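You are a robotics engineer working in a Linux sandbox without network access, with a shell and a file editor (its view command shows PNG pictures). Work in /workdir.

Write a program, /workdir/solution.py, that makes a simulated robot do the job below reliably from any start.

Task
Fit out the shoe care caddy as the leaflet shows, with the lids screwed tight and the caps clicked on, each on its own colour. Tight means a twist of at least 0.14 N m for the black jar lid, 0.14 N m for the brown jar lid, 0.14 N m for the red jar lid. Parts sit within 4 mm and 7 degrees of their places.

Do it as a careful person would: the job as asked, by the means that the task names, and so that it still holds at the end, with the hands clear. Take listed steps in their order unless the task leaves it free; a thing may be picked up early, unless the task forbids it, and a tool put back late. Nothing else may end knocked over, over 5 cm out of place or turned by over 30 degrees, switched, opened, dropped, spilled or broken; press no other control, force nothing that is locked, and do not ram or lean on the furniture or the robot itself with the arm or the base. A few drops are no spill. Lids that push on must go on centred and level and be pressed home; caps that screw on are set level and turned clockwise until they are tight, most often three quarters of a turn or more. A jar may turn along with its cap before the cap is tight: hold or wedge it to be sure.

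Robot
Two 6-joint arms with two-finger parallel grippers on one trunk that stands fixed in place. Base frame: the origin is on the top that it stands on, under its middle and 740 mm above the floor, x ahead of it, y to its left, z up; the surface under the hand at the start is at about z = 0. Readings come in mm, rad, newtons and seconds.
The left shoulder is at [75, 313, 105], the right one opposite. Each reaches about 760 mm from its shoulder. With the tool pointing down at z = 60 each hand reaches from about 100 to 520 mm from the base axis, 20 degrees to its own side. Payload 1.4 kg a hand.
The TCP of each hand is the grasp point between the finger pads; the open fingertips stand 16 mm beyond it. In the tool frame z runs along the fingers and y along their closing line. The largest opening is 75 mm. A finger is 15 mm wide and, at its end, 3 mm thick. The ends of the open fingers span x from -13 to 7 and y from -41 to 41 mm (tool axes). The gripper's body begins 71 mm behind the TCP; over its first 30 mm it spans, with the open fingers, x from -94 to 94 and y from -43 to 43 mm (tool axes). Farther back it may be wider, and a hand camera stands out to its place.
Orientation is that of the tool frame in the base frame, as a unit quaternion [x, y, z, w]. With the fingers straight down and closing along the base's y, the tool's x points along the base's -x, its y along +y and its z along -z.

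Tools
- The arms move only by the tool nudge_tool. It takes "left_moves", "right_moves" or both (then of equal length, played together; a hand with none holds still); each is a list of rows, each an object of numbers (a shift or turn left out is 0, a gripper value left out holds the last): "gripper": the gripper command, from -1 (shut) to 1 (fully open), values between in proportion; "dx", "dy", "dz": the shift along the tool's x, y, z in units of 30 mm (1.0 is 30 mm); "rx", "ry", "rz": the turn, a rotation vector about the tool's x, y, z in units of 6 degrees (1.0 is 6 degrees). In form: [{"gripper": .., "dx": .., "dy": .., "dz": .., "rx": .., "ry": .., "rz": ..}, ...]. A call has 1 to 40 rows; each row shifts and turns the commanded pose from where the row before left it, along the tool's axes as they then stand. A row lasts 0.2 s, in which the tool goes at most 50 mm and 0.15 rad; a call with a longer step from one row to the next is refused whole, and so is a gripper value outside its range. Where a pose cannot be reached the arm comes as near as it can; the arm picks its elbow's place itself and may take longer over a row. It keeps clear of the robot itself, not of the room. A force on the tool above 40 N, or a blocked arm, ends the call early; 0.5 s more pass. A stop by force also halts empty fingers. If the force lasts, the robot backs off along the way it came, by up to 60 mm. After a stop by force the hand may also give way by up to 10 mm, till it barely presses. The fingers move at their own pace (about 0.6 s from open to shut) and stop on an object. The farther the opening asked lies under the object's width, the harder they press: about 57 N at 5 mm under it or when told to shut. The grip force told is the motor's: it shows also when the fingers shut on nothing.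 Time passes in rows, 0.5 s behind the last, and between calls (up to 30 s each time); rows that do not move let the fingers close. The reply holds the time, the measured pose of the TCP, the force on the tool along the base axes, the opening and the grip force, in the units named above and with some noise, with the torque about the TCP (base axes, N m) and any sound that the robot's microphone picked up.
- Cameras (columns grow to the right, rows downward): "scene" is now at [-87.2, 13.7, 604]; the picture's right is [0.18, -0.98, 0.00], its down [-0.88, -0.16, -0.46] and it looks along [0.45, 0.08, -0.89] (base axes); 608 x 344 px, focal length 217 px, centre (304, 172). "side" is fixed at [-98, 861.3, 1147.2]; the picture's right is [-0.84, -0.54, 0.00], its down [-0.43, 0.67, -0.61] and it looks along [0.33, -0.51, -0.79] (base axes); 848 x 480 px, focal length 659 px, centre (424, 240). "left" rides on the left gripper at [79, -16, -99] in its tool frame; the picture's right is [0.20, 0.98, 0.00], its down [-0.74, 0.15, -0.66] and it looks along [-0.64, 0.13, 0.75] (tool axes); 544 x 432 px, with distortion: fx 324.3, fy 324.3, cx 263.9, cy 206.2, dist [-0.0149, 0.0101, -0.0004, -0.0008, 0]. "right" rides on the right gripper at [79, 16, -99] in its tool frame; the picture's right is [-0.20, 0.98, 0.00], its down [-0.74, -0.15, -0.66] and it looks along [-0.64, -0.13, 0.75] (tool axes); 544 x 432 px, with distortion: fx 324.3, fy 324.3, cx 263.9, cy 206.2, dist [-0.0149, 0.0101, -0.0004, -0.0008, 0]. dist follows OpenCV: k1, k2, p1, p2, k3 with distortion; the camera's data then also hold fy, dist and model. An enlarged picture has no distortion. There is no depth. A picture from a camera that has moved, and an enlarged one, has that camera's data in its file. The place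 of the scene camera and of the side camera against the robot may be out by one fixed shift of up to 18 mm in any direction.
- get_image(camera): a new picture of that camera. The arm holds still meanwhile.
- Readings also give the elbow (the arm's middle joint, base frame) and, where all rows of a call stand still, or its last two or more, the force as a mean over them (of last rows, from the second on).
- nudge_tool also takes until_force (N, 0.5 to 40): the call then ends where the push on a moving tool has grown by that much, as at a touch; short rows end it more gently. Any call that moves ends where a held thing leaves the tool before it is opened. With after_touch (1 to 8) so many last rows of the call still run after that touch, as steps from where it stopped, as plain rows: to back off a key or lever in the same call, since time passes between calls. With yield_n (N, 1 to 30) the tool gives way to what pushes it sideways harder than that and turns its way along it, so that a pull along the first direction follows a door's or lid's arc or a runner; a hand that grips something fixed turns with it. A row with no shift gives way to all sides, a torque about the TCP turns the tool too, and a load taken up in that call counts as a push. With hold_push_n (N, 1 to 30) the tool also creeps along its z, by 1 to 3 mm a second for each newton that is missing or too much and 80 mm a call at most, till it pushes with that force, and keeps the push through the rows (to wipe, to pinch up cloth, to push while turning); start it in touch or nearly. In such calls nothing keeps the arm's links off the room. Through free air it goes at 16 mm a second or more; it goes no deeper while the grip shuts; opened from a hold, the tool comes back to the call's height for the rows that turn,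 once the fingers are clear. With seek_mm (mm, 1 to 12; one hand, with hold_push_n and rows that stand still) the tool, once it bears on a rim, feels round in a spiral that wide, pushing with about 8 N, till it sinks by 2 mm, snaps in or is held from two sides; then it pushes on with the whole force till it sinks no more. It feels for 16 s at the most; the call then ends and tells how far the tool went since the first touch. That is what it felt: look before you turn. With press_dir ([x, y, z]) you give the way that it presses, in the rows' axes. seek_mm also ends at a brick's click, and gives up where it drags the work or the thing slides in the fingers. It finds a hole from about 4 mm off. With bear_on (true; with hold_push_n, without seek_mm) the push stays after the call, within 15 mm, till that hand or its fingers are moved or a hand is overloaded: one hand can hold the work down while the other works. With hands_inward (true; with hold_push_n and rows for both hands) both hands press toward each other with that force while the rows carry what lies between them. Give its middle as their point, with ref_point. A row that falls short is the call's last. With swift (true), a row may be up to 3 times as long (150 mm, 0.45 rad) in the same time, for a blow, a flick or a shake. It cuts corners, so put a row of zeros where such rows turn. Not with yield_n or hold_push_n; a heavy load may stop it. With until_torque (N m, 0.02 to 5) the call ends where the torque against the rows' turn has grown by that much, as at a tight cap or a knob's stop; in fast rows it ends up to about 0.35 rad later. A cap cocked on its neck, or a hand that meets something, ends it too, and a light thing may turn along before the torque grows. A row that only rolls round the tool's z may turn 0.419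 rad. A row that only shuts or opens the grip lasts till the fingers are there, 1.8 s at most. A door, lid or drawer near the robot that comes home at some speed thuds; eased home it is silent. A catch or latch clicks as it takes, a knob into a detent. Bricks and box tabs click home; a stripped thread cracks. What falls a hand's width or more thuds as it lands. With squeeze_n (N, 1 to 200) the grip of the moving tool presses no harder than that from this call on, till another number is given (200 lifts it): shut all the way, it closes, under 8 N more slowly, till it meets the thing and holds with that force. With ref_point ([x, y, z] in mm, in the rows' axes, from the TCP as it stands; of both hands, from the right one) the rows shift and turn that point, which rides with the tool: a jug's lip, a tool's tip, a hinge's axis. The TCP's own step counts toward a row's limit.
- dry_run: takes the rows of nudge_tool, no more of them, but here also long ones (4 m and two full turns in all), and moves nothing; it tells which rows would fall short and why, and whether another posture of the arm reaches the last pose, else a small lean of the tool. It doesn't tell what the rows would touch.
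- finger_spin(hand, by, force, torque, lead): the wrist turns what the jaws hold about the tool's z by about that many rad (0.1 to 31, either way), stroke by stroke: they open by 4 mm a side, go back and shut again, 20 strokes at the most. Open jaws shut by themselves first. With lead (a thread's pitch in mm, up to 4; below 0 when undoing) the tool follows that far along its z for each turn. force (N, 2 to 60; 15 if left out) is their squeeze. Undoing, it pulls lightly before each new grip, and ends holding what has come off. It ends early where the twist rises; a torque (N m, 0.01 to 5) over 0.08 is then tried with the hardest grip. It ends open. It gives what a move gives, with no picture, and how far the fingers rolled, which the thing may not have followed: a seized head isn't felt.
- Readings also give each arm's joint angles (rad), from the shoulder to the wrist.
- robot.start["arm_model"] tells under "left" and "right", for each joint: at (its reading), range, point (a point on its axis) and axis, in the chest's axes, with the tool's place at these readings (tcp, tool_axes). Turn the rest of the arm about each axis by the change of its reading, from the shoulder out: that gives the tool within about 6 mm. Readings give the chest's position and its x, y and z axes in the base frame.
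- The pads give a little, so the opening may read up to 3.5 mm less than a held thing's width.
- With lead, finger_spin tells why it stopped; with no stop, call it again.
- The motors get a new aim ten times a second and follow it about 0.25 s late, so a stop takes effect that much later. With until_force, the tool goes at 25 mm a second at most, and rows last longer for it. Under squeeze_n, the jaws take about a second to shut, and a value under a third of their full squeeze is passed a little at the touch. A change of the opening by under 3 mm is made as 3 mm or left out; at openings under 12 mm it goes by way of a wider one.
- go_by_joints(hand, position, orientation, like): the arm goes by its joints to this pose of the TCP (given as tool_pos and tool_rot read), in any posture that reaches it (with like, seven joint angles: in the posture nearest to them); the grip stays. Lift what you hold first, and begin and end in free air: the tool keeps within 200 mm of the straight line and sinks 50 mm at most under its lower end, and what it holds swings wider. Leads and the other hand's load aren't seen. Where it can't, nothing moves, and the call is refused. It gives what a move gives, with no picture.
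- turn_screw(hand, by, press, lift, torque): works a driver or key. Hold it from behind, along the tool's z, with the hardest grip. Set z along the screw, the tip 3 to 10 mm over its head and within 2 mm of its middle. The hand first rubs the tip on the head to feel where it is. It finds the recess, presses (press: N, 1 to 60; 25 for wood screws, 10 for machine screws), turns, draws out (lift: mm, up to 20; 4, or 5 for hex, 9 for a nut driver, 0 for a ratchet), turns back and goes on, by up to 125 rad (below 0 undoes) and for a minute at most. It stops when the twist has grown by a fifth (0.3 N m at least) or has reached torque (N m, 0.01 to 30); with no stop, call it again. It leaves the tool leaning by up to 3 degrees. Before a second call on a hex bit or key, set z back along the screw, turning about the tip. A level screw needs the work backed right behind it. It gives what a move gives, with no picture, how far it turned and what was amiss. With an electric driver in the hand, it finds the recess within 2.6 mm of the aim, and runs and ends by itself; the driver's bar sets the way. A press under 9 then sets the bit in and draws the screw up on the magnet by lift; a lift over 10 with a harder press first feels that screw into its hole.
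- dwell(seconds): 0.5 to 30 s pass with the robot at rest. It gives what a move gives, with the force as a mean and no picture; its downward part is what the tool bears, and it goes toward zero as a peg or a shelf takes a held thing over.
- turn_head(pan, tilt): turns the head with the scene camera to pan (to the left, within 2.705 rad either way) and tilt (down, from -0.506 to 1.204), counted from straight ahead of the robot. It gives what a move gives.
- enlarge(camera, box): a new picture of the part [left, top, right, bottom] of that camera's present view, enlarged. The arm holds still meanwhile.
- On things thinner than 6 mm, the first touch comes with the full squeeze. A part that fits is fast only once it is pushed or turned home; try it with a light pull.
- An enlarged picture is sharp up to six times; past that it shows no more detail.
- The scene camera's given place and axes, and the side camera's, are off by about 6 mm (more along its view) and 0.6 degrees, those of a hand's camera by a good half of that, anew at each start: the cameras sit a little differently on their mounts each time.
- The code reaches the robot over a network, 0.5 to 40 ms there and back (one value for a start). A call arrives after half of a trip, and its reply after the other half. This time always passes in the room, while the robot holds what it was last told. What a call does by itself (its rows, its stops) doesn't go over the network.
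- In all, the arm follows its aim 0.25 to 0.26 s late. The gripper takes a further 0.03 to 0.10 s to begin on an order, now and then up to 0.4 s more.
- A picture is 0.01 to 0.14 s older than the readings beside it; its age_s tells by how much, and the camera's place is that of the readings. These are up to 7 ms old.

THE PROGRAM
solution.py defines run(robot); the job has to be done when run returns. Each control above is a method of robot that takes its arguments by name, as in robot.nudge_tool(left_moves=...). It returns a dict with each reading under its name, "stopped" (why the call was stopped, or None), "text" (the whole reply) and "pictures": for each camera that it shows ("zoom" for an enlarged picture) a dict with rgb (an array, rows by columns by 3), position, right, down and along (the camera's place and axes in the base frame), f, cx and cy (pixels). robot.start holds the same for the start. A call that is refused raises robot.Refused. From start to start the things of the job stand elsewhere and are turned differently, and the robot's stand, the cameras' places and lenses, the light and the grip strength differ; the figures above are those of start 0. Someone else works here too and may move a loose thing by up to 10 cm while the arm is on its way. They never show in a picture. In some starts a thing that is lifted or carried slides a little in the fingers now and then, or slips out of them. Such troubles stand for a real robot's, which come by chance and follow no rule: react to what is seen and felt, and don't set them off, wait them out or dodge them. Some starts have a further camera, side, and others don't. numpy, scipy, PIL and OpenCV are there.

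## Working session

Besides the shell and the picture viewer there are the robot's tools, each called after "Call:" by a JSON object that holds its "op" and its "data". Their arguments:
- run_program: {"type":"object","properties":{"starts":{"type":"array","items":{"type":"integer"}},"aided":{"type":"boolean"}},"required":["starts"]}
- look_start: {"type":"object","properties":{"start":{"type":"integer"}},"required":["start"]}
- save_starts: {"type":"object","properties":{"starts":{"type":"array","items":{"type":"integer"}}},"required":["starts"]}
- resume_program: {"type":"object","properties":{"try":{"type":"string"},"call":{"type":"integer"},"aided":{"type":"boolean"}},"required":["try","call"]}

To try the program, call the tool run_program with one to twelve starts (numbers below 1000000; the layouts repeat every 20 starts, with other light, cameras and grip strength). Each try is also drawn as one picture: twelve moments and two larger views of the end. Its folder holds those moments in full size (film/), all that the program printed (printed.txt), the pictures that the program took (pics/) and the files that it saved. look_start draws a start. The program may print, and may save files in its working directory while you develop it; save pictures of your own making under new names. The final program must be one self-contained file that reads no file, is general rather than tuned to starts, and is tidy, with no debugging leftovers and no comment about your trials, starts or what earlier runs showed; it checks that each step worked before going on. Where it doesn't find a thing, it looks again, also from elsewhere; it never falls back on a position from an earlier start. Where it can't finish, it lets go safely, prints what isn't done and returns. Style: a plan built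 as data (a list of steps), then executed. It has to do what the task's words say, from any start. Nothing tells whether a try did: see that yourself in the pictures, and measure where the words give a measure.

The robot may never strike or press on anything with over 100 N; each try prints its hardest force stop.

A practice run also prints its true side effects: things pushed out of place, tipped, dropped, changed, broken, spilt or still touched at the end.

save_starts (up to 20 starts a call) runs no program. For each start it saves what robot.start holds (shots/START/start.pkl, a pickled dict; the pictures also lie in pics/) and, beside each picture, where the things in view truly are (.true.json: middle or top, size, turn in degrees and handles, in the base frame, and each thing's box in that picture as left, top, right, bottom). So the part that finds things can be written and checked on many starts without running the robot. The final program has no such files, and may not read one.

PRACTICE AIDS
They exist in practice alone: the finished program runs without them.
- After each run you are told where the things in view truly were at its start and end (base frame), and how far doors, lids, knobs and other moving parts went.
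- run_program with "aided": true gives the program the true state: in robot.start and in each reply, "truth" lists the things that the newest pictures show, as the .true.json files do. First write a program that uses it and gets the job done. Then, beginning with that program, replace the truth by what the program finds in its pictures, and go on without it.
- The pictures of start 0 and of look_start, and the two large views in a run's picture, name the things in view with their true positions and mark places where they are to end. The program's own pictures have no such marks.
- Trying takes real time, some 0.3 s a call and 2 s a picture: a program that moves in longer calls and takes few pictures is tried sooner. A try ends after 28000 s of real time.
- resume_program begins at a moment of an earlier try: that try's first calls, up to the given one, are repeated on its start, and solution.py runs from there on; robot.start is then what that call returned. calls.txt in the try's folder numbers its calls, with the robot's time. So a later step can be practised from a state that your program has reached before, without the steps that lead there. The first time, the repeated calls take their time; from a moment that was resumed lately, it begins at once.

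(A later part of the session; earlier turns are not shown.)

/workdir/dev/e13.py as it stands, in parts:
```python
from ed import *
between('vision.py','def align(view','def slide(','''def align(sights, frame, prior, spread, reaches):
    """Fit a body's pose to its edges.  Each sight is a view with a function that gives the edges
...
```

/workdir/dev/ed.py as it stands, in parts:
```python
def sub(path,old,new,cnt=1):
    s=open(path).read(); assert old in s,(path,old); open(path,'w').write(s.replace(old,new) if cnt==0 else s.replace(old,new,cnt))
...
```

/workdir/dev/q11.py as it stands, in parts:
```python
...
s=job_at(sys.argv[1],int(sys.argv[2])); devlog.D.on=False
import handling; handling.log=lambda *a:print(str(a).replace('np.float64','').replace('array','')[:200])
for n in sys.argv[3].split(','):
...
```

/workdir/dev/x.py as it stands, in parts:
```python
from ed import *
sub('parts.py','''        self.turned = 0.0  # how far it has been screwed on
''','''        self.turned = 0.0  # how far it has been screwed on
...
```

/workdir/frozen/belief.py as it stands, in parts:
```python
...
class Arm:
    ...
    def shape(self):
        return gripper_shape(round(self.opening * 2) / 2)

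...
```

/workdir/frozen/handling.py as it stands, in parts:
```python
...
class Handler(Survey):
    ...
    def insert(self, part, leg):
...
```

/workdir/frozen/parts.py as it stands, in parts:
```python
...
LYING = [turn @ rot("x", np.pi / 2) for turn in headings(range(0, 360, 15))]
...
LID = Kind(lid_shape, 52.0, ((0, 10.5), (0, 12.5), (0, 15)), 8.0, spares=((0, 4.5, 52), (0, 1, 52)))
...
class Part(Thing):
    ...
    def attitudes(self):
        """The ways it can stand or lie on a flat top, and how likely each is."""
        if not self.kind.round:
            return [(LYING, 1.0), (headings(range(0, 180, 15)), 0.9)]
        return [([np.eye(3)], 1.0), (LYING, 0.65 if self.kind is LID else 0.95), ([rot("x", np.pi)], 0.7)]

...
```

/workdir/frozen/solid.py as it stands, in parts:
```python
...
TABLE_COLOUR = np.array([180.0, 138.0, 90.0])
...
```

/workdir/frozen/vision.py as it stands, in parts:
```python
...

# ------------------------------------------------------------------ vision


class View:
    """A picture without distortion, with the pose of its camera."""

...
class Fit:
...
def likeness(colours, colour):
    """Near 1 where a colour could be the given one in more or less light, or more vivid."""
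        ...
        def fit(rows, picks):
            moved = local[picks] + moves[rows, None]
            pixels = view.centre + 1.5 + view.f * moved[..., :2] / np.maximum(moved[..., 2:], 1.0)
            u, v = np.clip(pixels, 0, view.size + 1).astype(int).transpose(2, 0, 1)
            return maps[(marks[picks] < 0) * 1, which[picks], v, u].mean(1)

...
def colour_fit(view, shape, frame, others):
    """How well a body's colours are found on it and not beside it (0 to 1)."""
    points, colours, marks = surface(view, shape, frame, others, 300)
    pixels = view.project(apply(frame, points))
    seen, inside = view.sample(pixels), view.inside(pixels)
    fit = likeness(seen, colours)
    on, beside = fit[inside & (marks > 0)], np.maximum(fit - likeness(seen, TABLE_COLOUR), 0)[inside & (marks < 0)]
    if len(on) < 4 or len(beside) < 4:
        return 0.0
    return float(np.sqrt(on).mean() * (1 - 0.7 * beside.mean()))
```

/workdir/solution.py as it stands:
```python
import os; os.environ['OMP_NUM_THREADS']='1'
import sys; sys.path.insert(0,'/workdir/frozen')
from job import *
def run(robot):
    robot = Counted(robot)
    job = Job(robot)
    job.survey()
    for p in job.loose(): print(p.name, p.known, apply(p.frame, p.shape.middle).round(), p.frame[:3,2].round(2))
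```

```bash
cd /workdir/dev; python - <<'E'
from ed import *
sub('vision.py','''    fit = likeness(seen, colours)
    on, beside = fit[inside & (marks > 0)], np.maximum(fit - likeness(seen, TABLE_COLOUR), 0)[inside & (marks < 0)]
''','''    fit = likeness(seen, colours)
    on = np.maximum(fit, likeness(seen, colours + SHEEN * shape.glossy))[inside & (marks > 0)]
    beside = np.maximum(fit - likeness(seen, TABLE_COLOUR), 0)[inside & (marks < 0)]
''')
sub('vision.py','''# ------------------------------------------------------------------ vision

''','''# ------------------------------------------------------------------ vision

SHEEN = np.array([0, 10, 20])  # what the room's light may add to the colour of a glossy thing

''')
sub('parts.py','(LYING, 0.65 if self.kind is LID else 0.95)','(LYING, 0.5 if self.kind is LID else 0.95)')
E
cat hunt.py; grep -n "cap" ../runs/046_start44/log.txt | sed 's/np.float64//g; s/array//g' | grep -E "weigh|located|cap end|hunt" | cut -c1-200;  grep -n "cap" ../runs/046_start41/log.txt | sed 's/np.float64//g; s/array//g' | grep -E "weigh|located|cap end|hunt|opinion" | cut -c1-200
```

```text
from vision import *
from itertools import product
from scipy.cluster.vq import kmeans2

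# ------------------------------------------------------------ fallen things
# A thing that has fallen may lean anywhere.  Many poses are tried against the colours of several views.


def traced(bodies, eye, rays):
    """As trace, for a whole picture of rays."""
    pieces = [trace(bodies, eye, some) for some in np.array_split(rays.reshape(-1, 3), 12)]
    depth, colour, _ = map(np.concatenate, zip(*pieces))
    return depth.reshape(rays.shape[:2]), colour.reshape(rays.shape)


class Clues:
    """What each pixel of a view says for or against a shape being there, in front of the known bodies."""

    def __init__(self, view, shape, bodies, point):
        scale = view.f / np.linalg.norm(point - view.frame[:3, 3])
        self.view, self.coarse = view.shrunk(max(scale / 1.2, 1)), view.shrunk(max(scale / 0.6, 1))
        self.shape, self.bodies, self.eye, seen = shape, bodies, view.frame[:3, 3], self.coarse.soft
        grid = np.stack(np.meshgrid(*map(np.arange, self.coarse.size)), -1)
        self.depth, behind = traced(bodies, self.eye, self.coarse.rays(grid))
        usual = np.max([likeness(seen, np.roll(behind, shift, (0, 1))) for shift in product((-1, 0, 1), repeat=2)], 0)
        tones = [lit * top + (1 - lit) * side for top, side in shape.colours for lit in (0, 0.5, 1)]
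        own = np.nan_to_num([likeness(seen, colour) for colour in tones], nan=0.3)
        self.odds = np.nan_to_num(np.log((own + 0.05) / (usual + 0.05))).astype(np.float32)

    def support(self, points, normals, tones):
        """How much the view speaks for each point of the shape's surface."""
        view, rays = self.coarse, self.eye - points
        reach, pixels = np.linalg.norm(rays, axis=-1), view.project(points)
        u, v = np.moveaxis(np.clip(pixels + 0.5, 0, view.size - 1).astype(int), -1, 0)
        facing = np.maximum(np.einsum("...i,...i->...", rays, normals) / reach, 0)
        return facing * self.odds[tones, v, u] * (view.inside(pixels, 1) & (reach < self.depth[v, u] + 5))

    def edges_at(self, frame):
        return expected_edges(self.view, self.shape, frame, self.bodies)


class Hunt:
    """A search for a shape in any attitude, within some radius of a point on the table."""

    CELL = 3.0

    def __init__(self, shape, bodies, middle, radius):
        self.shape, self.random = shape, np.random.default_rng(0)
        self.middle, self.radius = np.array([*middle[:2], 0.0]), radius
        line = np.arange(-radius - shape.radius, radius + shape.radius, self.CELL)
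        rays = unit(np.stack(np.meshgrid(line, line, [-FAR / 10], indexing="ij"), -1)[:, :, 0])
        self.heights = FAR / 10 + traced(bodies, self.middle + FAR / 10 * UP, rays)[0] * rays[..., 2]
        self.corner, hits = self.middle[:2] + line[0], []
        for eye in shape.middle + 9 * shape.radius * unit(self.random.standard_normal((80, 3))):
            rays = unit(shape.middle + shape.radius * self.random.uniform(-1, 1, (300, 3)) - eye)
            depth, normal, piece = shape.cast(eye, rays)
            hits.append(np.c_[eye + rays * depth[:, None] - shape.middle, 8 * normal, 4 * piece][depth < FAR])
        hits = np.vstack(hits)
        patches, members = kmeans2(hits, hits[::len(hits) // 140], iter=4)
        self.points, self.normals, self.pieces = patches[:, :3], patches[:, 3:6] / 8, np.rint(patches[:, 6] / 4).astype(int)
        self.areas = 4 * np.bincount(members, minlength=len(patches)) / len(hits)

    def airspace(self, points):
        """How far points are over what lies under them."""
        cells = np.clip((points[..., :2] - self.corner) / self.CELL + 0.5, 0, len(self.heights) - 1).astype(int)
        return points[..., 2] - self.heights[cells[..., 0], cells[..., 1]]

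    def scores(self, clues, places, axes):
        points, normals = places[:, None] + self.points @ axes.transpose(0, 2, 1), self.normals @ axes.transpose(0, 2, 1)
        tones = 3 * self.pieces + np.rint(2 * np.clip(normals[..., 2], 0, 1)).astype(int)
        air = self.airspace(points)
        toll = 0.1 * np.clip(-air - 3, 0, 12).mean(1) + 0.02 * np.maximum(air.min(1) - 6, 0)
        return np.mean([clue.support(points, normals, tones) for clue in clues], 0) @ self.areas - toll

    def proposals(self, clue, flat, count):
        """Poses over the pixels that look most like the shape, turned anyhow or in one of the flat ways."""
        view, random = clue.coarse, self.random
        pixels = np.stack(np.meshgrid(*map(np.arange, view.size)), -1).reshape(-1, 2)
        near = np.linalg.norm(view.on_level(pixels, 20) - self.middle, axis=1) < self.radius
        weights = np.maximum(cv2.GaussianBlur(clue.odds.max(0), (0, 0), 2.5).ravel(), 0) ** 3 * near + 1e-9
        pixels = pixels[random.choice(len(pixels), count, p=weights / weights.sum())]
        axes = Rotation.from_quat(random.standard_normal((count, 4))).as_matrix()
        axes[::2] = np.array(flat)[random.integers(len(flat), size=len(axes[::2]))]
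        points = self.points @ axes.transpose(0, 2, 1)
        places = view.on_level(pixels, random.uniform(5, 60, (count, 1)))
        places -= 0.7 * points[np.arange(count), random.integers(len(self.points), size=count)]
        return places - np.percentile(self.airspace(places[:, None] + points), 4, axis=1)[:, None] * UP, axes

    def best(self, clues, flat):
        """The poses that the views speak for most, with their scores, the best first."""
        drawn = [self.proposals(clue, flat, 1500) for clue in clues * (6 // len(clues))]
        scores = np.concatenate([self.scores(clues, *some) for some in drawn])
        places, axes = map(np.concatenate, zip(*drawn))
        levers = np.sqrt(np.mean(np.sum(self.points ** 2, 1, keepdims=True) - self.points ** 2, 0))
        for step, count in zip(np.geomspace(10, 0.8, 24), np.geomspace(400, 24, 24)):
            keep = np.argsort(-scores)[:int(count)]
            scores, places, axes = scores[keep], places[keep], axes[keep]
            for _ in range(12):
                moves = step * self.random.standard_normal((len(keep), 6)) * (self.random.random((len(keep), 6)) < 0.6)
                trial = places + moves[:, :3], axes @ Rotation.from_rotvec(moves[:, 3:] / levers).as_matrix()
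                new = self.scores(clues, *trial)
                better = new > scores
                scores[better], places[better], axes[better] = new[better], trial[0][better], trial[1][better]
        return [(scores[k], pose(places[k], axes[k]) @ pose(-self.shape.middle)) for k in np.argsort(-scores)]
703:   cap end white cap facing 0.61 low -0.14 middle -0.05
715:   cap end blue cap facing 0.68 low -0.13 middle -0.06
740:   hunt white cap [((2.11), ([ 588., -109.,  136.]), ([-0.87, -0.18, -0.46])), ((2.1), ([ 590., -109.,  136.]), ([ 0.33, -0.12,  0.94])), ((2.09), ([ 587., -110.,  136.]), ([-0.89,  0.29, -0.35]))
741:   weigh white cap 0.05 [ 590.28 -110.56  130.24] [-0.85 -0.16 -0.5 ] [(0.19, 63), (0.65, 16), (0.0, 75)]
742:   weigh white cap 0.04 [ 591.5  -110.75  132.49] [ 0.35 -0.12  0.93] [(0.13, 70), (0.56, 18), (0.0, 70)]
743:   weigh white cap 0.04 [ 587.64 -110.94  133.45] [-0.83  0.33 -0.44] [(0.14, 63), (0.57, 23), (0.0, 67)]
744:   weigh white cap 0.57 [ 484.73 -104.88   16.48] [-0.83 -0.55 -0.01] [(0.72, 72), (1.0, 51), (0.9, 68)]
745:   weigh white cap 0.59 [ 484.66 -105.03   16.55] [-0.89 -0.45 -0.01] [(0.7, 73), (1.0, 53), (0.97, 69)]
746:   weigh white cap 0.0 [ 590.28 -109.05   13.18] [0. 0. 1.] [(0.0, 54), (0.0, 56), (0.0, 59)]
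747:   cap end white cap facing 0.66 low -0.25 middle 0.30
748:   cap end white cap facing 0.66 low 0.12 middle 0.18
749:   cap end white cap facing 0.66 low 0.50 middle 0.71
750:   located white cap flat False 0.59
321:   opinion white cap [((0.8), 0.58, ([ 0.,  1., -0.])), ((0.79), 0.44, ([-0.,  1.,  0.])), ((0.5), 0.38, ([-0.,  1.,  0.]))]
323:   cap end white cap facing 0.76 low 0.08 middle 0.30
354:   opinion blue cap [((0.76), 0.73, ([ 0., -0.,  1.])), ((0.66), 0.35, ([0., 1., 0.])), ((0.48), 0.64, ([-0., -0., -1.]))]
356:   cap end blue cap facing 0.79 low -0.09 middle -0.03
```

```bash
cd /workdir/dev; ./freeze; OMP_NUM_THREADS=1 python -c "
import sys; sys.path.insert(0,'/workdir/frozen'); import job; print('ok')"; cat /workdir/solution.py; df -h /workdir | tail -1
```

```text
ok
import os; os.environ['OMP_NUM_THREADS']='1'
import sys; sys.path.insert(0,'/workdir/frozen')
from job import *
/dev/vda        252G   13G   69G  16% /
```

Call:
{"op": "run_program", "data": {"starts": [49,50,52,54,55,56,57,58,59,61,64,73], "aided": true}}

```text
start 49: the program ran to its end; ended at 1842 s after 877 calls; force stops 0; side effects: none; picture: runs/047_start49/film.png
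truly, at the start (base frame, mm): shoe care caddy middle [330.0, 59.0, 25.0], turned -177.0 degrees; slotted divider middle [386.0, 441.0, 29.0], turned -89.0 degrees; slotted divider middle [331.0, 440.0, 29.0], turned -89.0 degrees; handle panel middle [441.0, 443.0, 66.0], turned -89.0 degrees; black dauber middle [263.0, 473.0, 64.0], turned -89.0 degrees; brown dauber middle [265.0, 403.0, 64.0], turned -89.0 degrees; red dauber middle [262.0, 543.0, 64.0], turned -89.0 degrees; shoe horn middle [267.0, 338.0, 64.0], turned -89.0 degrees; black polish jar middle [340.0, -115.0, 31.0], turned -89.0 degrees; brown polish jar middle [341.0, -198.0, 31.0], turned -89.0 degrees; red polish jar middle [357.0, -287.0, 31.0], turned -44.0 degrees; white cleaner bottle middle [516.0, -228.0, 15.0], turned 92.0 degrees; blue gloss bottle middle [427.0, -287.0, 55.0], turned -89.0 degrees; black jar lid middle [258.0, -200.0, 16.0], turned -89.0 degrees; brown jar lid middle [259.0, -283.0, 16.0], turned -89.0 degrees; red jar lid middle [242.0, -122.0, 16.0], turned 7.0 degrees
truly, at the end (base frame, mm): shoe care caddy middle [331.0, 56.0, 25.0], turned -178.0 degrees; slotted divider middle [378.0, 58.0, 29.0], turned 92.0 degrees; slotted divider middle [284.0, 54.0, 29.0], turned 92.0 degrees; handle panel middle [331.0, 56.0, 66.0], turned -178.0 degrees; black dauber middle [357.0, 568.0, 18.0], turned -177.0 degrees; brown dauber middle [265.0, 403.0, 64.0], turned -89.0 degrees; red dauber middle [262.0, 543.0, 64.0], turned -89.0 degrees; shoe horn middle [267.0, 338.0, 64.0], turned -89.0 degrees; black polish jar middle [424.0, 105.0, 31.0], turned 85.0 degrees; brown polish jar middle [329.0, 101.0, 31.0], turned -13.0 degrees; red polish jar middle [234.0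, 97.0, 31.0], turned -40.0 degrees; white cleaner bottle middle [409.0, 10.0, 55.0], turned -162.0 degrees; blue gloss bottle middle [219.0, 3.0, 55.0], turned -59.0 degrees; black jar lid middle [424.0, 105.0, 50.0], turned 35.0 degrees; brown jar lid middle [329.0, 101.0, 50.0], turned -48.0 degrees; red jar lid middle [234.0, 97.0, 50.0], turned -168.0 degrees
red lid: the red lid is not where it was
black dauber: the left arm can't reach there
black dauber: the black dauber is not as it was put
black dauber: the black dauber is not where it was
black dauber: the black dauber is not where it was
black dauber: the black dauber can't be reached
black dauber: the black dauber is not where it was
black dauber: the black dauber is not where it was
the black dauber could not be fitted
Not done: black dauber, brown dauber, red dauber, shoe horn

start 50: the program ran to its end; ended at 786 s after 367 calls; force stops 0; side effects: none; picture: runs/047_start50/film.png
truly, at the start (base frame, mm): shoe care caddy middle [265.0, 105.0, 25.0], turned 14.0 degrees; slotted divider middle [338.0, 434.0, 29.0], turned -92.0 degrees; slotted divider middle [283.0, 436.0, 29.0], turned -92.0 degrees; handle panel middle [393.0, 431.0, 66.0], turned -92.0 degrees; black dauber middle [217.0, 474.0, 64.0], turned -92.0 degrees; brown dauber middle [214.0, 404.0, 64.0], turned -92.0 degrees; red dauber middle [220.0, 544.0, 64.0], turned -92.0 degrees; shoe horn middle [212.0, 339.0, 64.0], turned -92.0 degrees; black polish jar middle [331.0, -116.0, 31.0], turned 126.0 degrees; brown polish jar middle [292.0, -191.0, 31.0], turned -91.0 degrees; red polish jar middle [291.0, -274.0, 31.0], turned -91.0 degrees; white cleaner bottle middle [409.0, -206.0, 55.0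], turned 118.0 degrees; blue gloss bottle middle [351.0, -212.0, 55.0], turned -1.0 degrees; black jar lid middle [183.0, -171.0, 16.0], turned -18.0 degrees; brown jar lid middle [177.0, -293.0, 14.0], turned -8.0 degrees; red jar lid middle [180.0, -85.0, 14.0], turned 90.0 degrees
truly, at the end (base frame, mm): shoe care caddy middle [265.0, 105.0, 25.0], turned 14.0 degrees; slotted divider middle [220.0, 94.0, 29.0], turned 104.0 degrees; slotted divider middle [312.0, 117.0, 29.0], turned 104.0 degrees; handle panel middle [266.0, 105.0, 66.0], turned -166.0 degrees; black dauber middle [217.0, 474.0, 64.0], turned -92.0 degrees; brown dauber middle [214.0, 404.0, 64.0], turned -92.0 degrees; red dauber middle [220.0, 544.0, 64.0], turned -92.0 degrees; shoe horn middle [212.0, 339.0, 64.0], turned -92.0 degrees; black polish jar middle [184.0, 40.0, 31.0], turned -9.0 degrees; brown polish jar middle [276.0, 62.0, 31.0], turned 9.0 degrees; red polish jar middle [369.0, 85.0, 31.0], turned 49.0 degrees; white cleaner bottle middle [409.0, -206.0, 55.0], turned 118.0 degrees; blue gloss bottle middle [351.0, -212.0, 55.0], turned -1.0 degrees; black jar lid middle [184.0, 40.0, 50.0], turned 146.0 degrees; brown jar lid middle [159.0, -294.0, 12.0], turned -22.0 degrees; red jar lid middle [180.0, -85.0, 14.0], turned 90.0 degrees
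brown lid: the left arm fell short of its aim
brown lid: the left arm fell short of its aim
brown lid: the brown lid is not where it was
brown lid: the fingers missed the brown lid
brown lid: the brown lid is not where it was
brown lid: the left arm fell short of its aim
brown lid: the left arm fell short of its aim
the brown lid could not be fitted
Not done: brown lid, red lid, white bottle, blue bottle, white cap, blue cap, black dauber, brown dauber, red dauber, shoe horn

start 52: the program ran to its end; ended at 1285 s after 716 calls; force stops 0; side effects: none; picture: runs/047_start52/film.png
truly, at the start (base frame, mm): shoe care caddy middle [330.0, 9.0, 25.0], turned -96.0 degrees; slotted divider middle [337.0, 333.0, 29.0], turned -90.0 degrees; slotted divider middle [282.0, 333.0, 29.0], turned -90.0 degrees; handle panel middle [392.0, 333.0, 66.0], turned -90.0 degrees; black dauber middle [215.0, 368.0, 64.0], turned -90.0 degrees; brown dauber middle [215.0, 298.0, 64.0], turned -90.0 degrees; red dauber middle [215.0, 438.0, 64.0], turned -90.0 degrees; shoe horn middle [215.0, 233.0, 64.0], turned -90.0 degrees; black polish jar middle [293.0, -210.0, 31.0], turned -90.0 degrees; brown polish jar middle [293.0, -293.0, 31.0], turned -90.0 degrees; red polish jar middle [280.0, -363.0, 31.0], turned 16.0 degrees; white cleaner bottle middle [378.0, -323.0, 55.0], turned -90.0 degrees; blue gloss bottle middle [374.0, -394.0, 55.0], turned 24.0 degrees; black jar lid middle [170.0, -284.0, 15.0], turned -80.0 degrees; brown jar lid middle [193.0, -382.0, 16.0], turned -156.0 degrees; red jar lid middle [210.0, -210.0, 16.0], turned -90.0 degrees
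truly, at the end (base frame, mm): shoe care caddy middle [333.0, 10.0, 25.0], turned -96.0 degrees; slotted divider middle [338.0, 57.0, 29.0], turned 174.0 degrees; slotted divider middle [328.0, -37.0, 29.0], turned 174.0 degrees; handle panel middle [332.0, 10.0, 66.0], turned 84.0 degrees; black dauber middle [394.0, 121.0, 64.0], turned 141.0 degrees; brown dauber middle [384.0, 27.0, 64.0], turned 179.0 degrees; red dauber middle [374.0, -68.0, 64.0], turned 100.0 degrees; shoe horn middle [378.0, -15.0, 64.0], turned -96.0 degrees; black polish jar middle [299.0, 109.0, 31.0], turned -156.0 degrees; brown polish jar middle [288.0, 14.0, 31.0], turned -75.0 degrees; red polish jar middle [277.0, -79.0, 31.0], turned 7.0 degrees; white cleaner bottle middle [390.0, 80.0, 55.0], turned -60.0 degrees; blue gloss bottle middle [370.0, -109.0, 55.0], turned 94.0 degrees; black jar lid middle [299.0, 109.0, 50.0], turned -165.0 degrees; brown jar lid middle [288.0, 14.0, 50.0], turned 159.0 degrees; red jar lid middle [277.0, -79.0, 50.0], turned 131.0 degrees
The caddy is fitted out.

start 54: the program ran to its end; ended at 1213 s after 669 calls; force stops 0; side effects: none; picture: runs/047_start54/film.png
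truly, at the start (base frame, mm): shoe care caddy middle [259.0, 71.0, 25.0], turned -1.0 degrees; slotted divider middle [390.0, 338.0, 29.0], turned -89.0 degrees; slotted divider middle [335.0, 337.0, 29.0], turned -89.0 degrees; handle panel middle [445.0, 340.0, 66.0], turned -89.0 degrees; black dauber middle [267.0, 371.0, 64.0], turned -89.0 degrees; brown dauber middle [269.0, 301.0, 64.0], turned -89.0 degrees; red dauber middle [266.0, 441.0, 64.0], turned -89.0 degrees; shoe horn middle [270.0, 236.0, 64.0], turned -89.0 degrees; black polish jar middle [331.0, -218.0, 31.0], turned -90.0 degrees; brown polish jar middle [330.0, -301.0, 31.0], turned -90.0 degrees; red polish jar middle [330.0, -384.0, 31.0], turned -90.0 degrees; white cleaner bottle middle [448.0, -342.0, 55.0], turned 85.0 degrees; blue gloss bottle middle [470.0, -423.0, 47.0], turned -92.0 degrees; black jar lid middle [247.0, -301.0, 16.0], turned -90.0 degrees; brown jar lid middle [250.0, -374.0, 16.0], turned 86.0 degrees; red jar lid middle [217.0, -200.0, 15.0], turned -137.0 degrees
truly, at the end (base frame, mm): shoe care caddy middle [258.0, 73.0, 25.0], turned -1.0 degrees; slotted divider middle [211.0, 74.0, 29.0], turned 89.0 degrees; slotted divider middle [306.0, 72.0, 29.0], turned 89.0 degrees; handle panel middle [258.0, 73.0, 66.0], turned 179.0 degrees; black dauber middle [142.0, 125.0, 64.0], turned -149.0 degrees; brown dauber middle [238.0, 123.0, 64.0], turned 172.0 degrees; red dauber middle [332.0, 120.0, 64.0], turned -149.0 degrees; shoe horn middle [279.0, 122.0, 64.0], turned -1.0 degrees; black polish jar middle [162.0, 30.0, 31.0], turned 174.0 degrees; brown polish jar middle [257.0, 28.0, 31.0], turned -66.0 degrees; red polish jar middle [351.0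, 26.0, 31.0], turned -53.0 degrees; white cleaner bottle middle [183.0, 124.0, 55.0], turned -154.0 degrees; blue gloss bottle middle [374.0, 120.0, 55.0], turned 48.0 degrees; black jar lid middle [162.0, 30.0, 50.0], turned 114.0 degrees; brown jar lid middle [257.0, 28.0, 50.0], turned -180.0 degrees; red jar lid middle [351.0, 26.0, 50.0], turned 0.0 degrees
The caddy is fitted out.

start 55: the program ran to its end; ended at 1234 s after 700 calls; force stops 0; side effects: none; picture: runs/047_start55/film.png
truly, at the start (base frame, mm): shoe care caddy middle [253.0, 68.0, 25.0], turned 177.0 degrees; slotted divider middle [390.0, 340.0, 29.0], turned -88.0 degrees; slotted divider middle [335.0, 338.0, 29.0], turned -88.0 degrees; handle panel middle [445.0, 342.0, 66.0], turned -88.0 degrees; black dauber middle [267.0, 371.0, 64.0], turned -88.0 degrees; brown dauber middle [269.0, 301.0, 64.0], turned -88.0 degrees; red dauber middle [265.0, 441.0, 64.0], turned -88.0 degrees; shoe horn middle [272.0, 236.0, 64.0], turned -88.0 degrees; black polish jar middle [336.0, -197.0, 31.0], turned -87.0 degrees; brown polish jar middle [359.0, -291.0, 31.0], turned -61.0 degrees; red polish jar middle [345.0, -363.0, 31.0], turned -87.0 degrees; white cleaner bottle middle [427.0, -305.0, 55.0], turned -87.0 degrees; blue gloss bottle middle [443.0, -358.0, 55.0], turned 122.0 degrees; black jar lid middle [217.0, -291.0, 15.0], turned -163.0 degrees; brown jar lid middle [272.0, -392.0, 16.0], turned -4.0 degrees; red jar lid middle [233.0, -197.0, 16.0], turned -151.0 degrees
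truly, at the end (base frame, mm): shoe care caddy middle [253.0, 68.0, 25.0], turned 176.0 degrees; slotted divider middle [301.0, 65.0, 29.0], turned 86.0 degrees; slotted divider middle [206.0, 71.0, 29.0], turned 86.0 degrees; handle panel middle [254.0, 68.0, 66.0], turned 176.0 degrees; black dauber middle [366.0, 12.0, 64.0], turned -118.0 degrees; brown dauber middle [272.0, 18.0, 64.0], turned 172.0 degrees; red dauber middle [177.0, 24.0, 64.0], turned 172.0 degrees; shoe horn middle [230.0, 21.0, 64.0], turned -3.0 degrees; black polish jar middle [351.0, 108.0, 31.0], turned 126.0 degrees; brown polish jar middle [255.0, 113.0, 31.0], turned -56.0 degrees; red polish jar middle [161.0, 120.0, 31.0], turned -104.0 degrees; white cleaner bottle middle [326.0, 15.0, 55.0], turned 64.0 degrees; blue gloss bottle middle [137.0, 27.0, 55.0], turned -98.0 degrees; black jar lid middle [351.0, 108.0, 50.0], turned 20.0 degrees; brown jar lid middle [255.0, 113.0, 50.0], turned -9.0 degrees; red jar lid middle [161.0, 120.0, 50.0], turned 122.0 degrees
The caddy is fitted out.

start 56: the program ran to its end; ended at 693 s after 373 calls; force stops 0; side effects: jar black lid is still touched; picture: runs/047_start56/film.png
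truly, at the start (base frame, mm): shoe care caddy middle [268.0, 111.0, 25.0], turned -91.0 degrees; slotted divider middle [377.0, 432.0, 29.0], turned -91.0 degrees; slotted divider middle [322.0, 433.0, 29.0], turned -91.0 degrees; handle panel middle [432.0, 432.0, 66.0], turned -91.0 degrees; black dauber middle [255.0, 469.0, 64.0], turned -91.0 degrees; brown dauber middle [254.0, 399.0, 64.0], turned -91.0 degrees; red dauber middle [256.0, 539.0, 64.0], turned -91.0 degrees; shoe horn middle [253.0, 334.0, 64.0], turned -91.0 degrees; black polish jar middle [347.0, -112.0, 31.0], turned -90.0 degrees; brown polish jar middle [347.0, -195.0, 31.0], turned -90.0 degrees; red polish jar middle [347.0, -278.0, 31.0], turned -90.0 degrees; white cleaner bottle middle [432.0, -225.0, 55.0], turned -90.0 degrees; blue gloss bottle middle [421.0, -311.0, 55.0], turned 66.0 degrees; black jar lid middle [273.0, -196.0, 16.0], turned -115.0 degrees; brown jar lid middle [234.0, -292.0, 16.0], turned 134.0 degrees; red jar lid middle [245.0, -95.0, 16.0], turned 49.0 degrees
truly, at the end (base frame, mm): shoe care caddy middle [268.0, 112.0, 25.0], turned -91.0 degrees; slotted divider middle [269.0, 159.0, 29.0], turned 179.0 degrees; slotted divider middle [267.0, 64.0, 29.0], turned 179.0 degrees; handle panel middle [268.0, 111.0, 66.0], turned 89.0 degrees; black dauber middle [255.0, 469.0, 64.0], turned -91.0 degrees; brown dauber middle [254.0, 399.0, 64.0], turned -91.0 degrees; red dauber middle [256.0, 539.0, 64.0], turned -91.0 degrees; shoe horn middle [253.0, 334.0, 64.0], turned -91.0 degrees; black polish jar middle [225.0, 209.0, 31.0], turned -138.0 degrees; brown polish jar middle [224.0, 113.0, 31.0], turned 100.0 degrees; red polish jar middle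 [221.0, 18.0, 31.0], turned 110.0 degrees; white cleaner bottle middle [432.0, -225.0, 55.0], turned -90.0 degrees; blue gloss bottle middle [421.0, -311.0, 55.0], turned 66.0 degrees; black jar lid middle [226.0, 209.0, 50.0], turned 136.0 degrees; brown jar lid middle [234.0, -292.0, 16.0], turned 134.0 degrees; red jar lid middle [245.0, -95.0, 16.0], turned 49.0 degrees
black lid: the black lid is not where it was
black lid: the right arm fell short of its aim
black lid: the right arm fell short of its aim
black lid: the right arm fell short of its aim
black lid: the right arm fell short of its aim
black lid: the right arm fell short of its aim
black lid: the right arm fell short of its aim
the black lid could not be fitted
the right arm fell short of its aim
Not done: black lid, brown lid, red lid, white bottle, blue bottle, white cap, blue cap, black dauber, brown dauber, red dauber, shoe horn

start 57: the program ran to its end; ended at 1528 s after 841 calls; force stops 0; side effects: none; picture: runs/047_start57/film.png
truly, at the start (base frame, mm): shoe care caddy middle [306.0, 92.0, 25.0], turned 166.0 degrees; slotted divider middle [403.0, 421.0, 29.0], turned -96.0 degrees; slotted divider middle [349.0, 427.0, 29.0], turned -96.0 degrees; handle panel middle [458.0, 415.0, 66.0], turned -96.0 degrees; black dauber middle [286.0, 469.0, 64.0], turned -96.0 degrees; brown dauber middle [278.0, 400.0, 64.0], turned -96.0 degrees; red dauber middle [294.0, 539.0, 64.0], turned -96.0 degrees; shoe horn middle [271.0, 335.0, 64.0], turned -96.0 degrees; black polish jar middle [347.0, -112.0, 31.0], turned -90.0 degrees; brown polish jar middle [347.0, -195.0, 31.0], turned -90.0 degrees; red polish jar middle [347.0, -278.0, 31.0], turned -90.0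 degrees; white cleaner bottle middle [514.0, -216.0, 15.0], turned 90.0 degrees; blue gloss bottle middle [406.0, -281.0, 55.0], turned 33.0 degrees; black jar lid middle [267.0, -228.0, 16.0], turned -38.0 degrees; brown jar lid middle [240.0, -310.0, 13.0], turned 97.0 degrees; red jar lid middle [264.0, -112.0, 16.0], turned -90.0 degrees
truly, at the end (base frame, mm): shoe care caddy middle [306.0, 92.0, 25.0], turned 165.0 degrees; slotted divider middle [352.0, 80.0, 29.0], turned -105.0 degrees; slotted divider middle [260.0, 104.0, 29.0], turned 75.0 degrees; handle panel middle [307.0, 92.0, 66.0], turned 165.0 degrees; black dauber middle [407.0, 14.0, 64.0], turned -136.0 degrees; brown dauber middle [315.0, 38.0, 64.0], turned -146.0 degrees; red dauber middle [222.0, 63.0, 64.0], turned -146.0 degrees; shoe horn middle [274.0, 49.0, 64.0], turned 167.0 degrees; black polish jar middle [410.0, 112.0, 31.0], turned 87.0 degrees; brown polish jar middle [318.0, 134.0, 31.0], turned 132.0 degrees; red polish jar middle [225.0, 159.0, 31.0], turned -102.0 degrees; white cleaner bottle middle [367.0, 26.0, 55.0], turned 44.0 degrees; blue gloss bottle middle [184.0, 74.0, 55.0], turned 153.0 degrees; black jar lid middle [410.0, 112.0, 50.0], turned 100.0 degrees; brown jar lid middle [318.0, 134.0, 50.0], turned 77.0 degrees; red jar lid middle [225.0, 159.0, 50.0], turned 68.0 degrees
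black lid: the left arm can't reach there
white bottle: the white bottle is not where it was
white bottle: the white bottle is not where it was
white bottle: the white bottle is not between the fingers
white bottle: the white bottle is not where it was
white bottle: the white bottle is not where it was
The caddy is fitted out.

start 58: the program ran to its end; ended at 549 s after 295 calls; force stops 0; side effects: jar black lid is still touched; picture: runs/047_start58/film.png
truly, at the start (base frame, mm): shoe care caddy middle [279.0, 155.0, 25.0], turned -92.0 degrees; slotted divider middle [337.0, 483.0, 29.0], turned -90.0 degrees; slotted divider middle [282.0, 483.0, 29.0], turned -90.0 degrees; handle panel middle [392.0, 483.0, 66.0], turned -90.0 degrees; black dauber middle [215.0, 518.0, 64.0], turned -90.0 degrees; brown dauber middle [215.0, 448.0, 64.0], turned -90.0 degrees; red dauber middle [215.0, 588.0, 64.0], turned -90.0 degrees; shoe horn middle [215.0, 383.0, 64.0], turned -90.0 degrees; black polish jar middle [305.0, -45.0, 31.0], turned -163.0 degrees; brown polish jar middle [297.0, -145.0, 31.0], turned -90.0 degrees; red polish jar middle [297.0, -228.0, 31.0], turned -90.0 degrees; white cleaner bottle middle [382.0, -175.0, 55.0], turned -90.0 degrees; blue gloss bottle middle [469.0, -277.0, 15.0], turned 88.0 degrees; black jar lid middle [169.0, -146.0, 14.0], turned 178.0 degrees; brown jar lid middle [197.0, -228.0, 16.0], turned -44.0 degrees; red jar lid middle [214.0, -62.0, 16.0], turned -90.0 degrees
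truly, at the end (base frame, mm): shoe care caddy middle [280.0, 156.0, 25.0], turned -92.0 degrees; slotted divider middle [281.0, 203.0, 29.0], turned 178.0 degrees; slotted divider middle [278.0, 108.0, 29.0], turned 178.0 degrees; handle panel middle [279.0, 155.0, 66.0], turned 88.0 degrees; black dauber middle [215.0, 518.0, 64.0], turned -90.0 degrees; brown dauber middle [215.0, 448.0, 64.0], turned -90.0 degrees; red dauber middle [215.0, 588.0, 64.0], turned -90.0 degrees; shoe horn middle [215.0, 383.0, 64.0], turned -90.0 degrees; black polish jar middle [239.0, 252.0, 31.0], turned 175.0 degrees; brown polish jar middle [235.0, 156.0, 31.0], turned -40.0 degrees; red polish jar middle [231.0, 62.0, 31.0], turned -60.0 degrees; white cleaner bottle middle [382.0, -175.0, 55.0], turned -90.0 degrees; blue gloss bottle middle [469.0, -277.0, 15.0], turned 88.0 degrees; black jar lid middle [239.0, 252.0, 50.0], turned -120.0 degrees; brown jar lid middle [197.0, -228.0, 16.0], turned -44.0 degrees; red jar lid middle [214.0, -62.0, 16.0], turned -90.0 degrees
black lid: the right arm fell short of its aim
black lid: the right arm fell short of its aim
black lid: the right arm fell short of its aim
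black lid: the right arm fell short of its aim
black lid: the right arm fell short of its aim
black lid: the right arm fell short of its aim
black lid: the right arm fell short of its aim
the black lid could not be fitted
the right arm fell short of its aim
Not done: black lid, brown lid, red lid, white bottle, blue bottle, white cap, blue cap, black dauber, brown dauber, red dauber, shoe horn

start 59: the program ran to its end; ended at 1321 s after 741 calls; force stops 0; side effects: none; picture: runs/047_start59/film.png
truly, at the start (base frame, mm): shoe care caddy middle [259.0, 116.0, 25.0], turned -176.0 degrees; slotted divider middle [395.0, 425.0, 29.0], turned -94.0 degrees; slotted divider middle [340.0, 429.0, 29.0], turned -94.0 degrees; handle panel middle [449.0, 421.0, 66.0], turned -94.0 degrees; black dauber middle [275.0, 468.0, 64.0], turned -94.0 degrees; brown dauber middle [270.0, 398.0, 64.0], turned -94.0 degrees; red dauber middle [280.0, 538.0, 64.0], turned -94.0 degrees; shoe horn middle [266.0, 333.0, 64.0], turned -94.0 degrees; black polish jar middle [348.0, -114.0, 31.0], turned -98.0 degrees; brown polish jar middle [355.0, -196.0, 31.0], turned -97.0 degrees; red polish jar middle [357.0, -276.0, 31.0], turned 42.0 degrees; white cleaner bottle middle [436.0, -236.0, 55.0], turned -97.0 degrees; blue gloss bottle middle [429.0, -295.0, 55.0], turned -97.0 degrees; black jar lid middle [273.0, -186.0, 16.0], turned -97.0 degrees; brown jar lid middle [263.0, -268.0, 16.0], turned -97.0 degrees; red jar lid middle [258.0, -87.0, 16.0], turned -56.0 degrees
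truly, at the end (base frame, mm): shoe care caddy middle [258.0, 115.0, 25.0], turned -177.0 degrees; slotted divider middle [306.0, 118.0, 29.0], turned 93.0 degrees; slotted divider middle [212.0, 112.0, 29.0], turned 93.0 degrees; handle panel middle [259.0, 115.0, 66.0], turned -177.0 degrees; black dauber middle [378.0, 73.0, 64.0], turned -114.0 degrees; brown dauber middle [283.0, 68.0, 64.0], turned 176.0 degrees; red dauber middle [188.0, 62.0, 64.0], turned 126.0 degrees; shoe horn middle [241.0, 65.0, 64.0], turned -176.0 degrees; black polish jar middle [350.0, 166.0, 31.0], turned 97.0 degrees; brown polish jar middle [256.0, 160.0, 31.0], turned -10.0 degrees; red polish jar middle [160.0, 154.0, 31.0], turned 33.0 degrees; white cleaner bottle middle [337.0, 71.0, 55.0], turned 0.0 degrees; blue gloss bottle middle [148.0, 60.0, 55.0], turned -37.0 degrees; black jar lid middle [350.0, 166.0, 50.0], turned 38.0 degrees; brown jar lid middle [256.0, 160.0, 50.0], turned -171.0 degrees; red jar lid middle [160.0, 154.0, 50.0], turned -174.0 degrees
The caddy is fitted out.

start 61: the program ran to its end; ended at 1546 s after 845 calls; force stops 0; side effects: none; picture: runs/047_start61/film.png
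truly, at the start (base frame, mm): shoe care caddy middle [251.0, 55.0, 25.0], turned 170.0 degrees; slotted divider middle [387.0, 333.0, 29.0], turned -90.0 degrees; slotted divider middle [332.0, 333.0, 29.0], turned -90.0 degrees; handle panel middle [442.0, 333.0, 66.0], turned -90.0 degrees; black dauber middle [265.0, 368.0, 64.0], turned -90.0 degrees; brown dauber middle [265.0, 298.0, 64.0], turned -90.0 degrees; red dauber middle [265.0, 438.0, 64.0], turned -90.0 degrees; shoe horn middle [265.0, 233.0, 64.0], turned -90.0 degrees; black polish jar middle [342.0, -215.0, 31.0], turned -93.0 degrees; brown polish jar middle [338.0, -298.0, 31.0], turned -93.0 degrees; red polish jar middle [333.0, -381.0, 31.0], turned -93.0 degrees; white cleaner bottle middle [397.0, -324.0, 55.0], turned -115.0 degrees; blue gloss bottle middle [430.0, -414.0, 55.0], turned 160.0 degrees; black jar lid middle [230.0, -298.0, 16.0], turned -135.0 degrees; brown jar lid middle [250.0, -376.0, 16.0], turned -93.0 degrees; red jar lid middle [259.0, -211.0, 16.0], turned -93.0 degrees
truly, at the end (base frame, mm): shoe care caddy middle [252.0, 55.0, 25.0], turned 171.0 degrees; slotted divider middle [299.0, 48.0, 29.0], turned 81.0 degrees; slotted divider middle [206.0, 63.0, 29.0], turned 81.0 degrees; handle panel middle [252.0, 56.0, 66.0], turned 171.0 degrees; black dauber middle [359.0, -12.0, 64.0], turned 180.0 degrees; brown dauber middle [265.0, 4.0, 64.0], turned -130.0 degrees; red dauber middle [171.0, 19.0, 64.0], turned -170.0 degrees; shoe horn middle [225.0, 11.0, 64.0], turned -9.0 degrees; black polish jar middle [354.0, 85.0, 31.0], turned -145.0 degrees; brown polish jar middle [258.0, 100.0, 31.0], turned -97.0 degrees; red polish jar middle [165.0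, 116.0, 31.0], turned 162.0 degrees; white cleaner bottle middle [319.0, -5.0, 55.0], turned -24.0 degrees; blue gloss bottle middle [131.0, 27.0, 55.0], turned -10.0 degrees; black jar lid middle [354.0, 85.0, 50.0], turned 144.0 degrees; brown jar lid middle [258.0, 100.0, 50.0], turned -136.0 degrees; red jar lid middle [165.0, 116.0, 50.0], turned 112.0 degrees
white cap: the white cap is not between the fingers
white cap: the white cap is not between the fingers
white cap: the white cap is not between the fingers
white cap: the white cap is not between the fingers
white cap: the white cap is not between the fingers
The caddy is fitted out.

start 64: the program ran to its end; ended at 1588 s after 850 calls; force stops 0; side effects: none; picture: runs/047_start64/film.png
truly, at the start (base frame, mm): shoe care caddy middle [281.0, 137.0, 25.0], turned 176.0 degrees; slotted divider middle [387.0, 433.0, 29.0], turned -90.0 degrees; slotted divider middle [332.0, 433.0, 29.0], turned -90.0 degrees; handle panel middle [442.0, 433.0, 66.0], turned -90.0 degrees; black dauber middle [265.0, 468.0, 64.0], turned -90.0 degrees; brown dauber middle [265.0, 398.0, 64.0], turned -90.0 degrees; red dauber middle [265.0, 538.0, 64.0], turned -90.0 degrees; shoe horn middle [265.0, 333.0, 64.0], turned -90.0 degrees; black polish jar middle [358.0, -122.0, 31.0], turned -123.0 degrees; brown polish jar middle [347.0, -195.0, 31.0], turned -90.0 degrees; red polish jar middle [347.0, -278.0, 31.0], turned -90.0 degrees; white cleaner bottle middle [432.0, -225.0, 55.0], turned -90.0 degrees; blue gloss bottle middle [521.0, -307.0, 15.0], turned 89.0 degrees; black jar lid middle [264.0, -195.0, 16.0], turned -90.0 degrees; brown jar lid middle [244.0, -273.0,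 16.0], turned 11.0 degrees; red jar lid middle [229.0, -114.0, 16.0], turned 71.0 degrees
truly, at the end (base frame, mm): shoe care caddy middle [280.0, 136.0, 25.0], turned 176.0 degrees; slotted divider middle [327.0, 132.0, 29.0], turned -94.0 degrees; slotted divider middle [233.0, 139.0, 29.0], turned 86.0 degrees; handle panel middle [281.0, 136.0, 66.0], turned 176.0 degrees; black dauber middle [393.0, 78.0, 64.0], turned -120.0 degrees; brown dauber middle [298.0, 85.0, 64.0], turned -140.0 degrees; red dauber middle [203.0, 92.0, 64.0], turned 170.0 degrees; shoe horn middle [256.0, 88.0, 64.0], turned 177.0 degrees; black polish jar middle [377.0, 173.0, 31.0], turned 78.0 degrees; brown polish jar middle [283.0, 180.0, 31.0], turned 84.0 degrees; red polish jar middle [188.0, 187.0, 31.0], turned -76.0 degrees; white cleaner bottle middle [352.0, 82.0, 55.0], turned -11.0 degrees; blue gloss bottle middle [163.0, 95.0, 55.0], turned 93.0 degrees; black jar lid middle [377.0, 173.0, 50.0], turned -169.0 degrees; brown jar lid middle [283.0, 180.0, 50.0], turned 96.0 degrees; red jar lid middle [188.0, 187.0, 50.0], turned -104.0 degrees
white cap: the white cap is not between the fingers
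white cap: the white cap is not between the fingers
white cap: the white cap is not between the fingers
white cap: the white cap is not between the fingers
white cap: the white cap is not between the fingers
The caddy is fitted out.

start 73: the program ran to its end; ended at 1743 s after 916 calls; force stops 0; side effects: none; picture: runs/047_start73/film.png
truly, at the start (base frame, mm): shoe care caddy middle [312.0, 24.0, 25.0], turned -13.0 degrees; slotted divider middle [387.0, 333.0, 29.0], turned -90.0 degrees; slotted divider middle [332.0, 333.0, 29.0], turned -90.0 degrees; handle panel middle [442.0, 333.0, 66.0], turned -90.0 degrees; black dauber middle [265.0, 368.0, 64.0], turned -90.0 degrees; brown dauber middle [265.0, 298.0, 64.0], turned -90.0 degrees; red dauber middle [265.0, 438.0, 64.0], turned -90.0 degrees; shoe horn middle [265.0, 233.0, 64.0], turned -90.0 degrees; black polish jar middle [357.0, -159.0, 28.0], turned 135.0 degrees; brown polish jar middle [347.0, -295.0, 31.0], turned -90.0 degrees; red polish jar middle [483.0, -396.0, 28.0], turned 37.0 degrees; white cleaner bottle middle [432.0, -325.0, 55.0], turned -90.0 degrees; blue gloss bottle middle [404.0, -386.0, 55.0], turned 79.0 degrees; black jar lid middle [225.0, -307.0, 15.0], turned -170.0 degrees; brown jar lid middle [264.0, -378.0, 16.0], turned -90.0 degrees; red jar lid middle [224.0, -199.0, 15.0], turned 5.0 degrees
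truly, at the end (base frame, mm): shoe care caddy middle [312.0, 26.0, 25.0], turned -13.0 degrees; slotted divider middle [267.0, 37.0, 29.0], turned 77.0 degrees; slotted divider middle [359.0, 16.0, 29.0], turned 77.0 degrees; handle panel middle [313.0, 27.0, 66.0], turned 167.0 degrees; black dauber middle [209.0, 101.0, 64.0], turned 112.0 degrees; brown dauber middle [302.0, 79.0, 64.0], turned -157.0 degrees; red dauber middle [395.0, 57.0, 64.0], turned -168.0 degrees; shoe horn middle [344.0, 71.0, 64.0], turned -12.0 degrees; black polish jar middle [209.0, 5.0, 31.0], turned -42.0 degrees; brown polish jar middle [303.0, -17.0, 31.0], turned -85.0 degrees; red polish jar middle [394.0, -38.0, 31.0], turned 98.0 degrees; white cleaner bottle middle [250.0, 91.0, 55.0], turned 30.0 degrees; blue gloss bottle middle [435.0, 49.0, 55.0], turned 147.0 degrees; black jar lid middle [209.0, 5.0, 50.0], turned -91.0 degrees; brown jar lid middle [303.0, -17.0, 50.0], turned -25.0 degrees; red jar lid middle [394.0, -38.0, 50.0], turned 137.0 degrees
black dauber: the black dauber doesn't go in
black dauber: the black dauber doesn't go in
black dauber: the left arm can't reach there
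black dauber: the left arm fell short of its aim
The caddy is fitted out.
```

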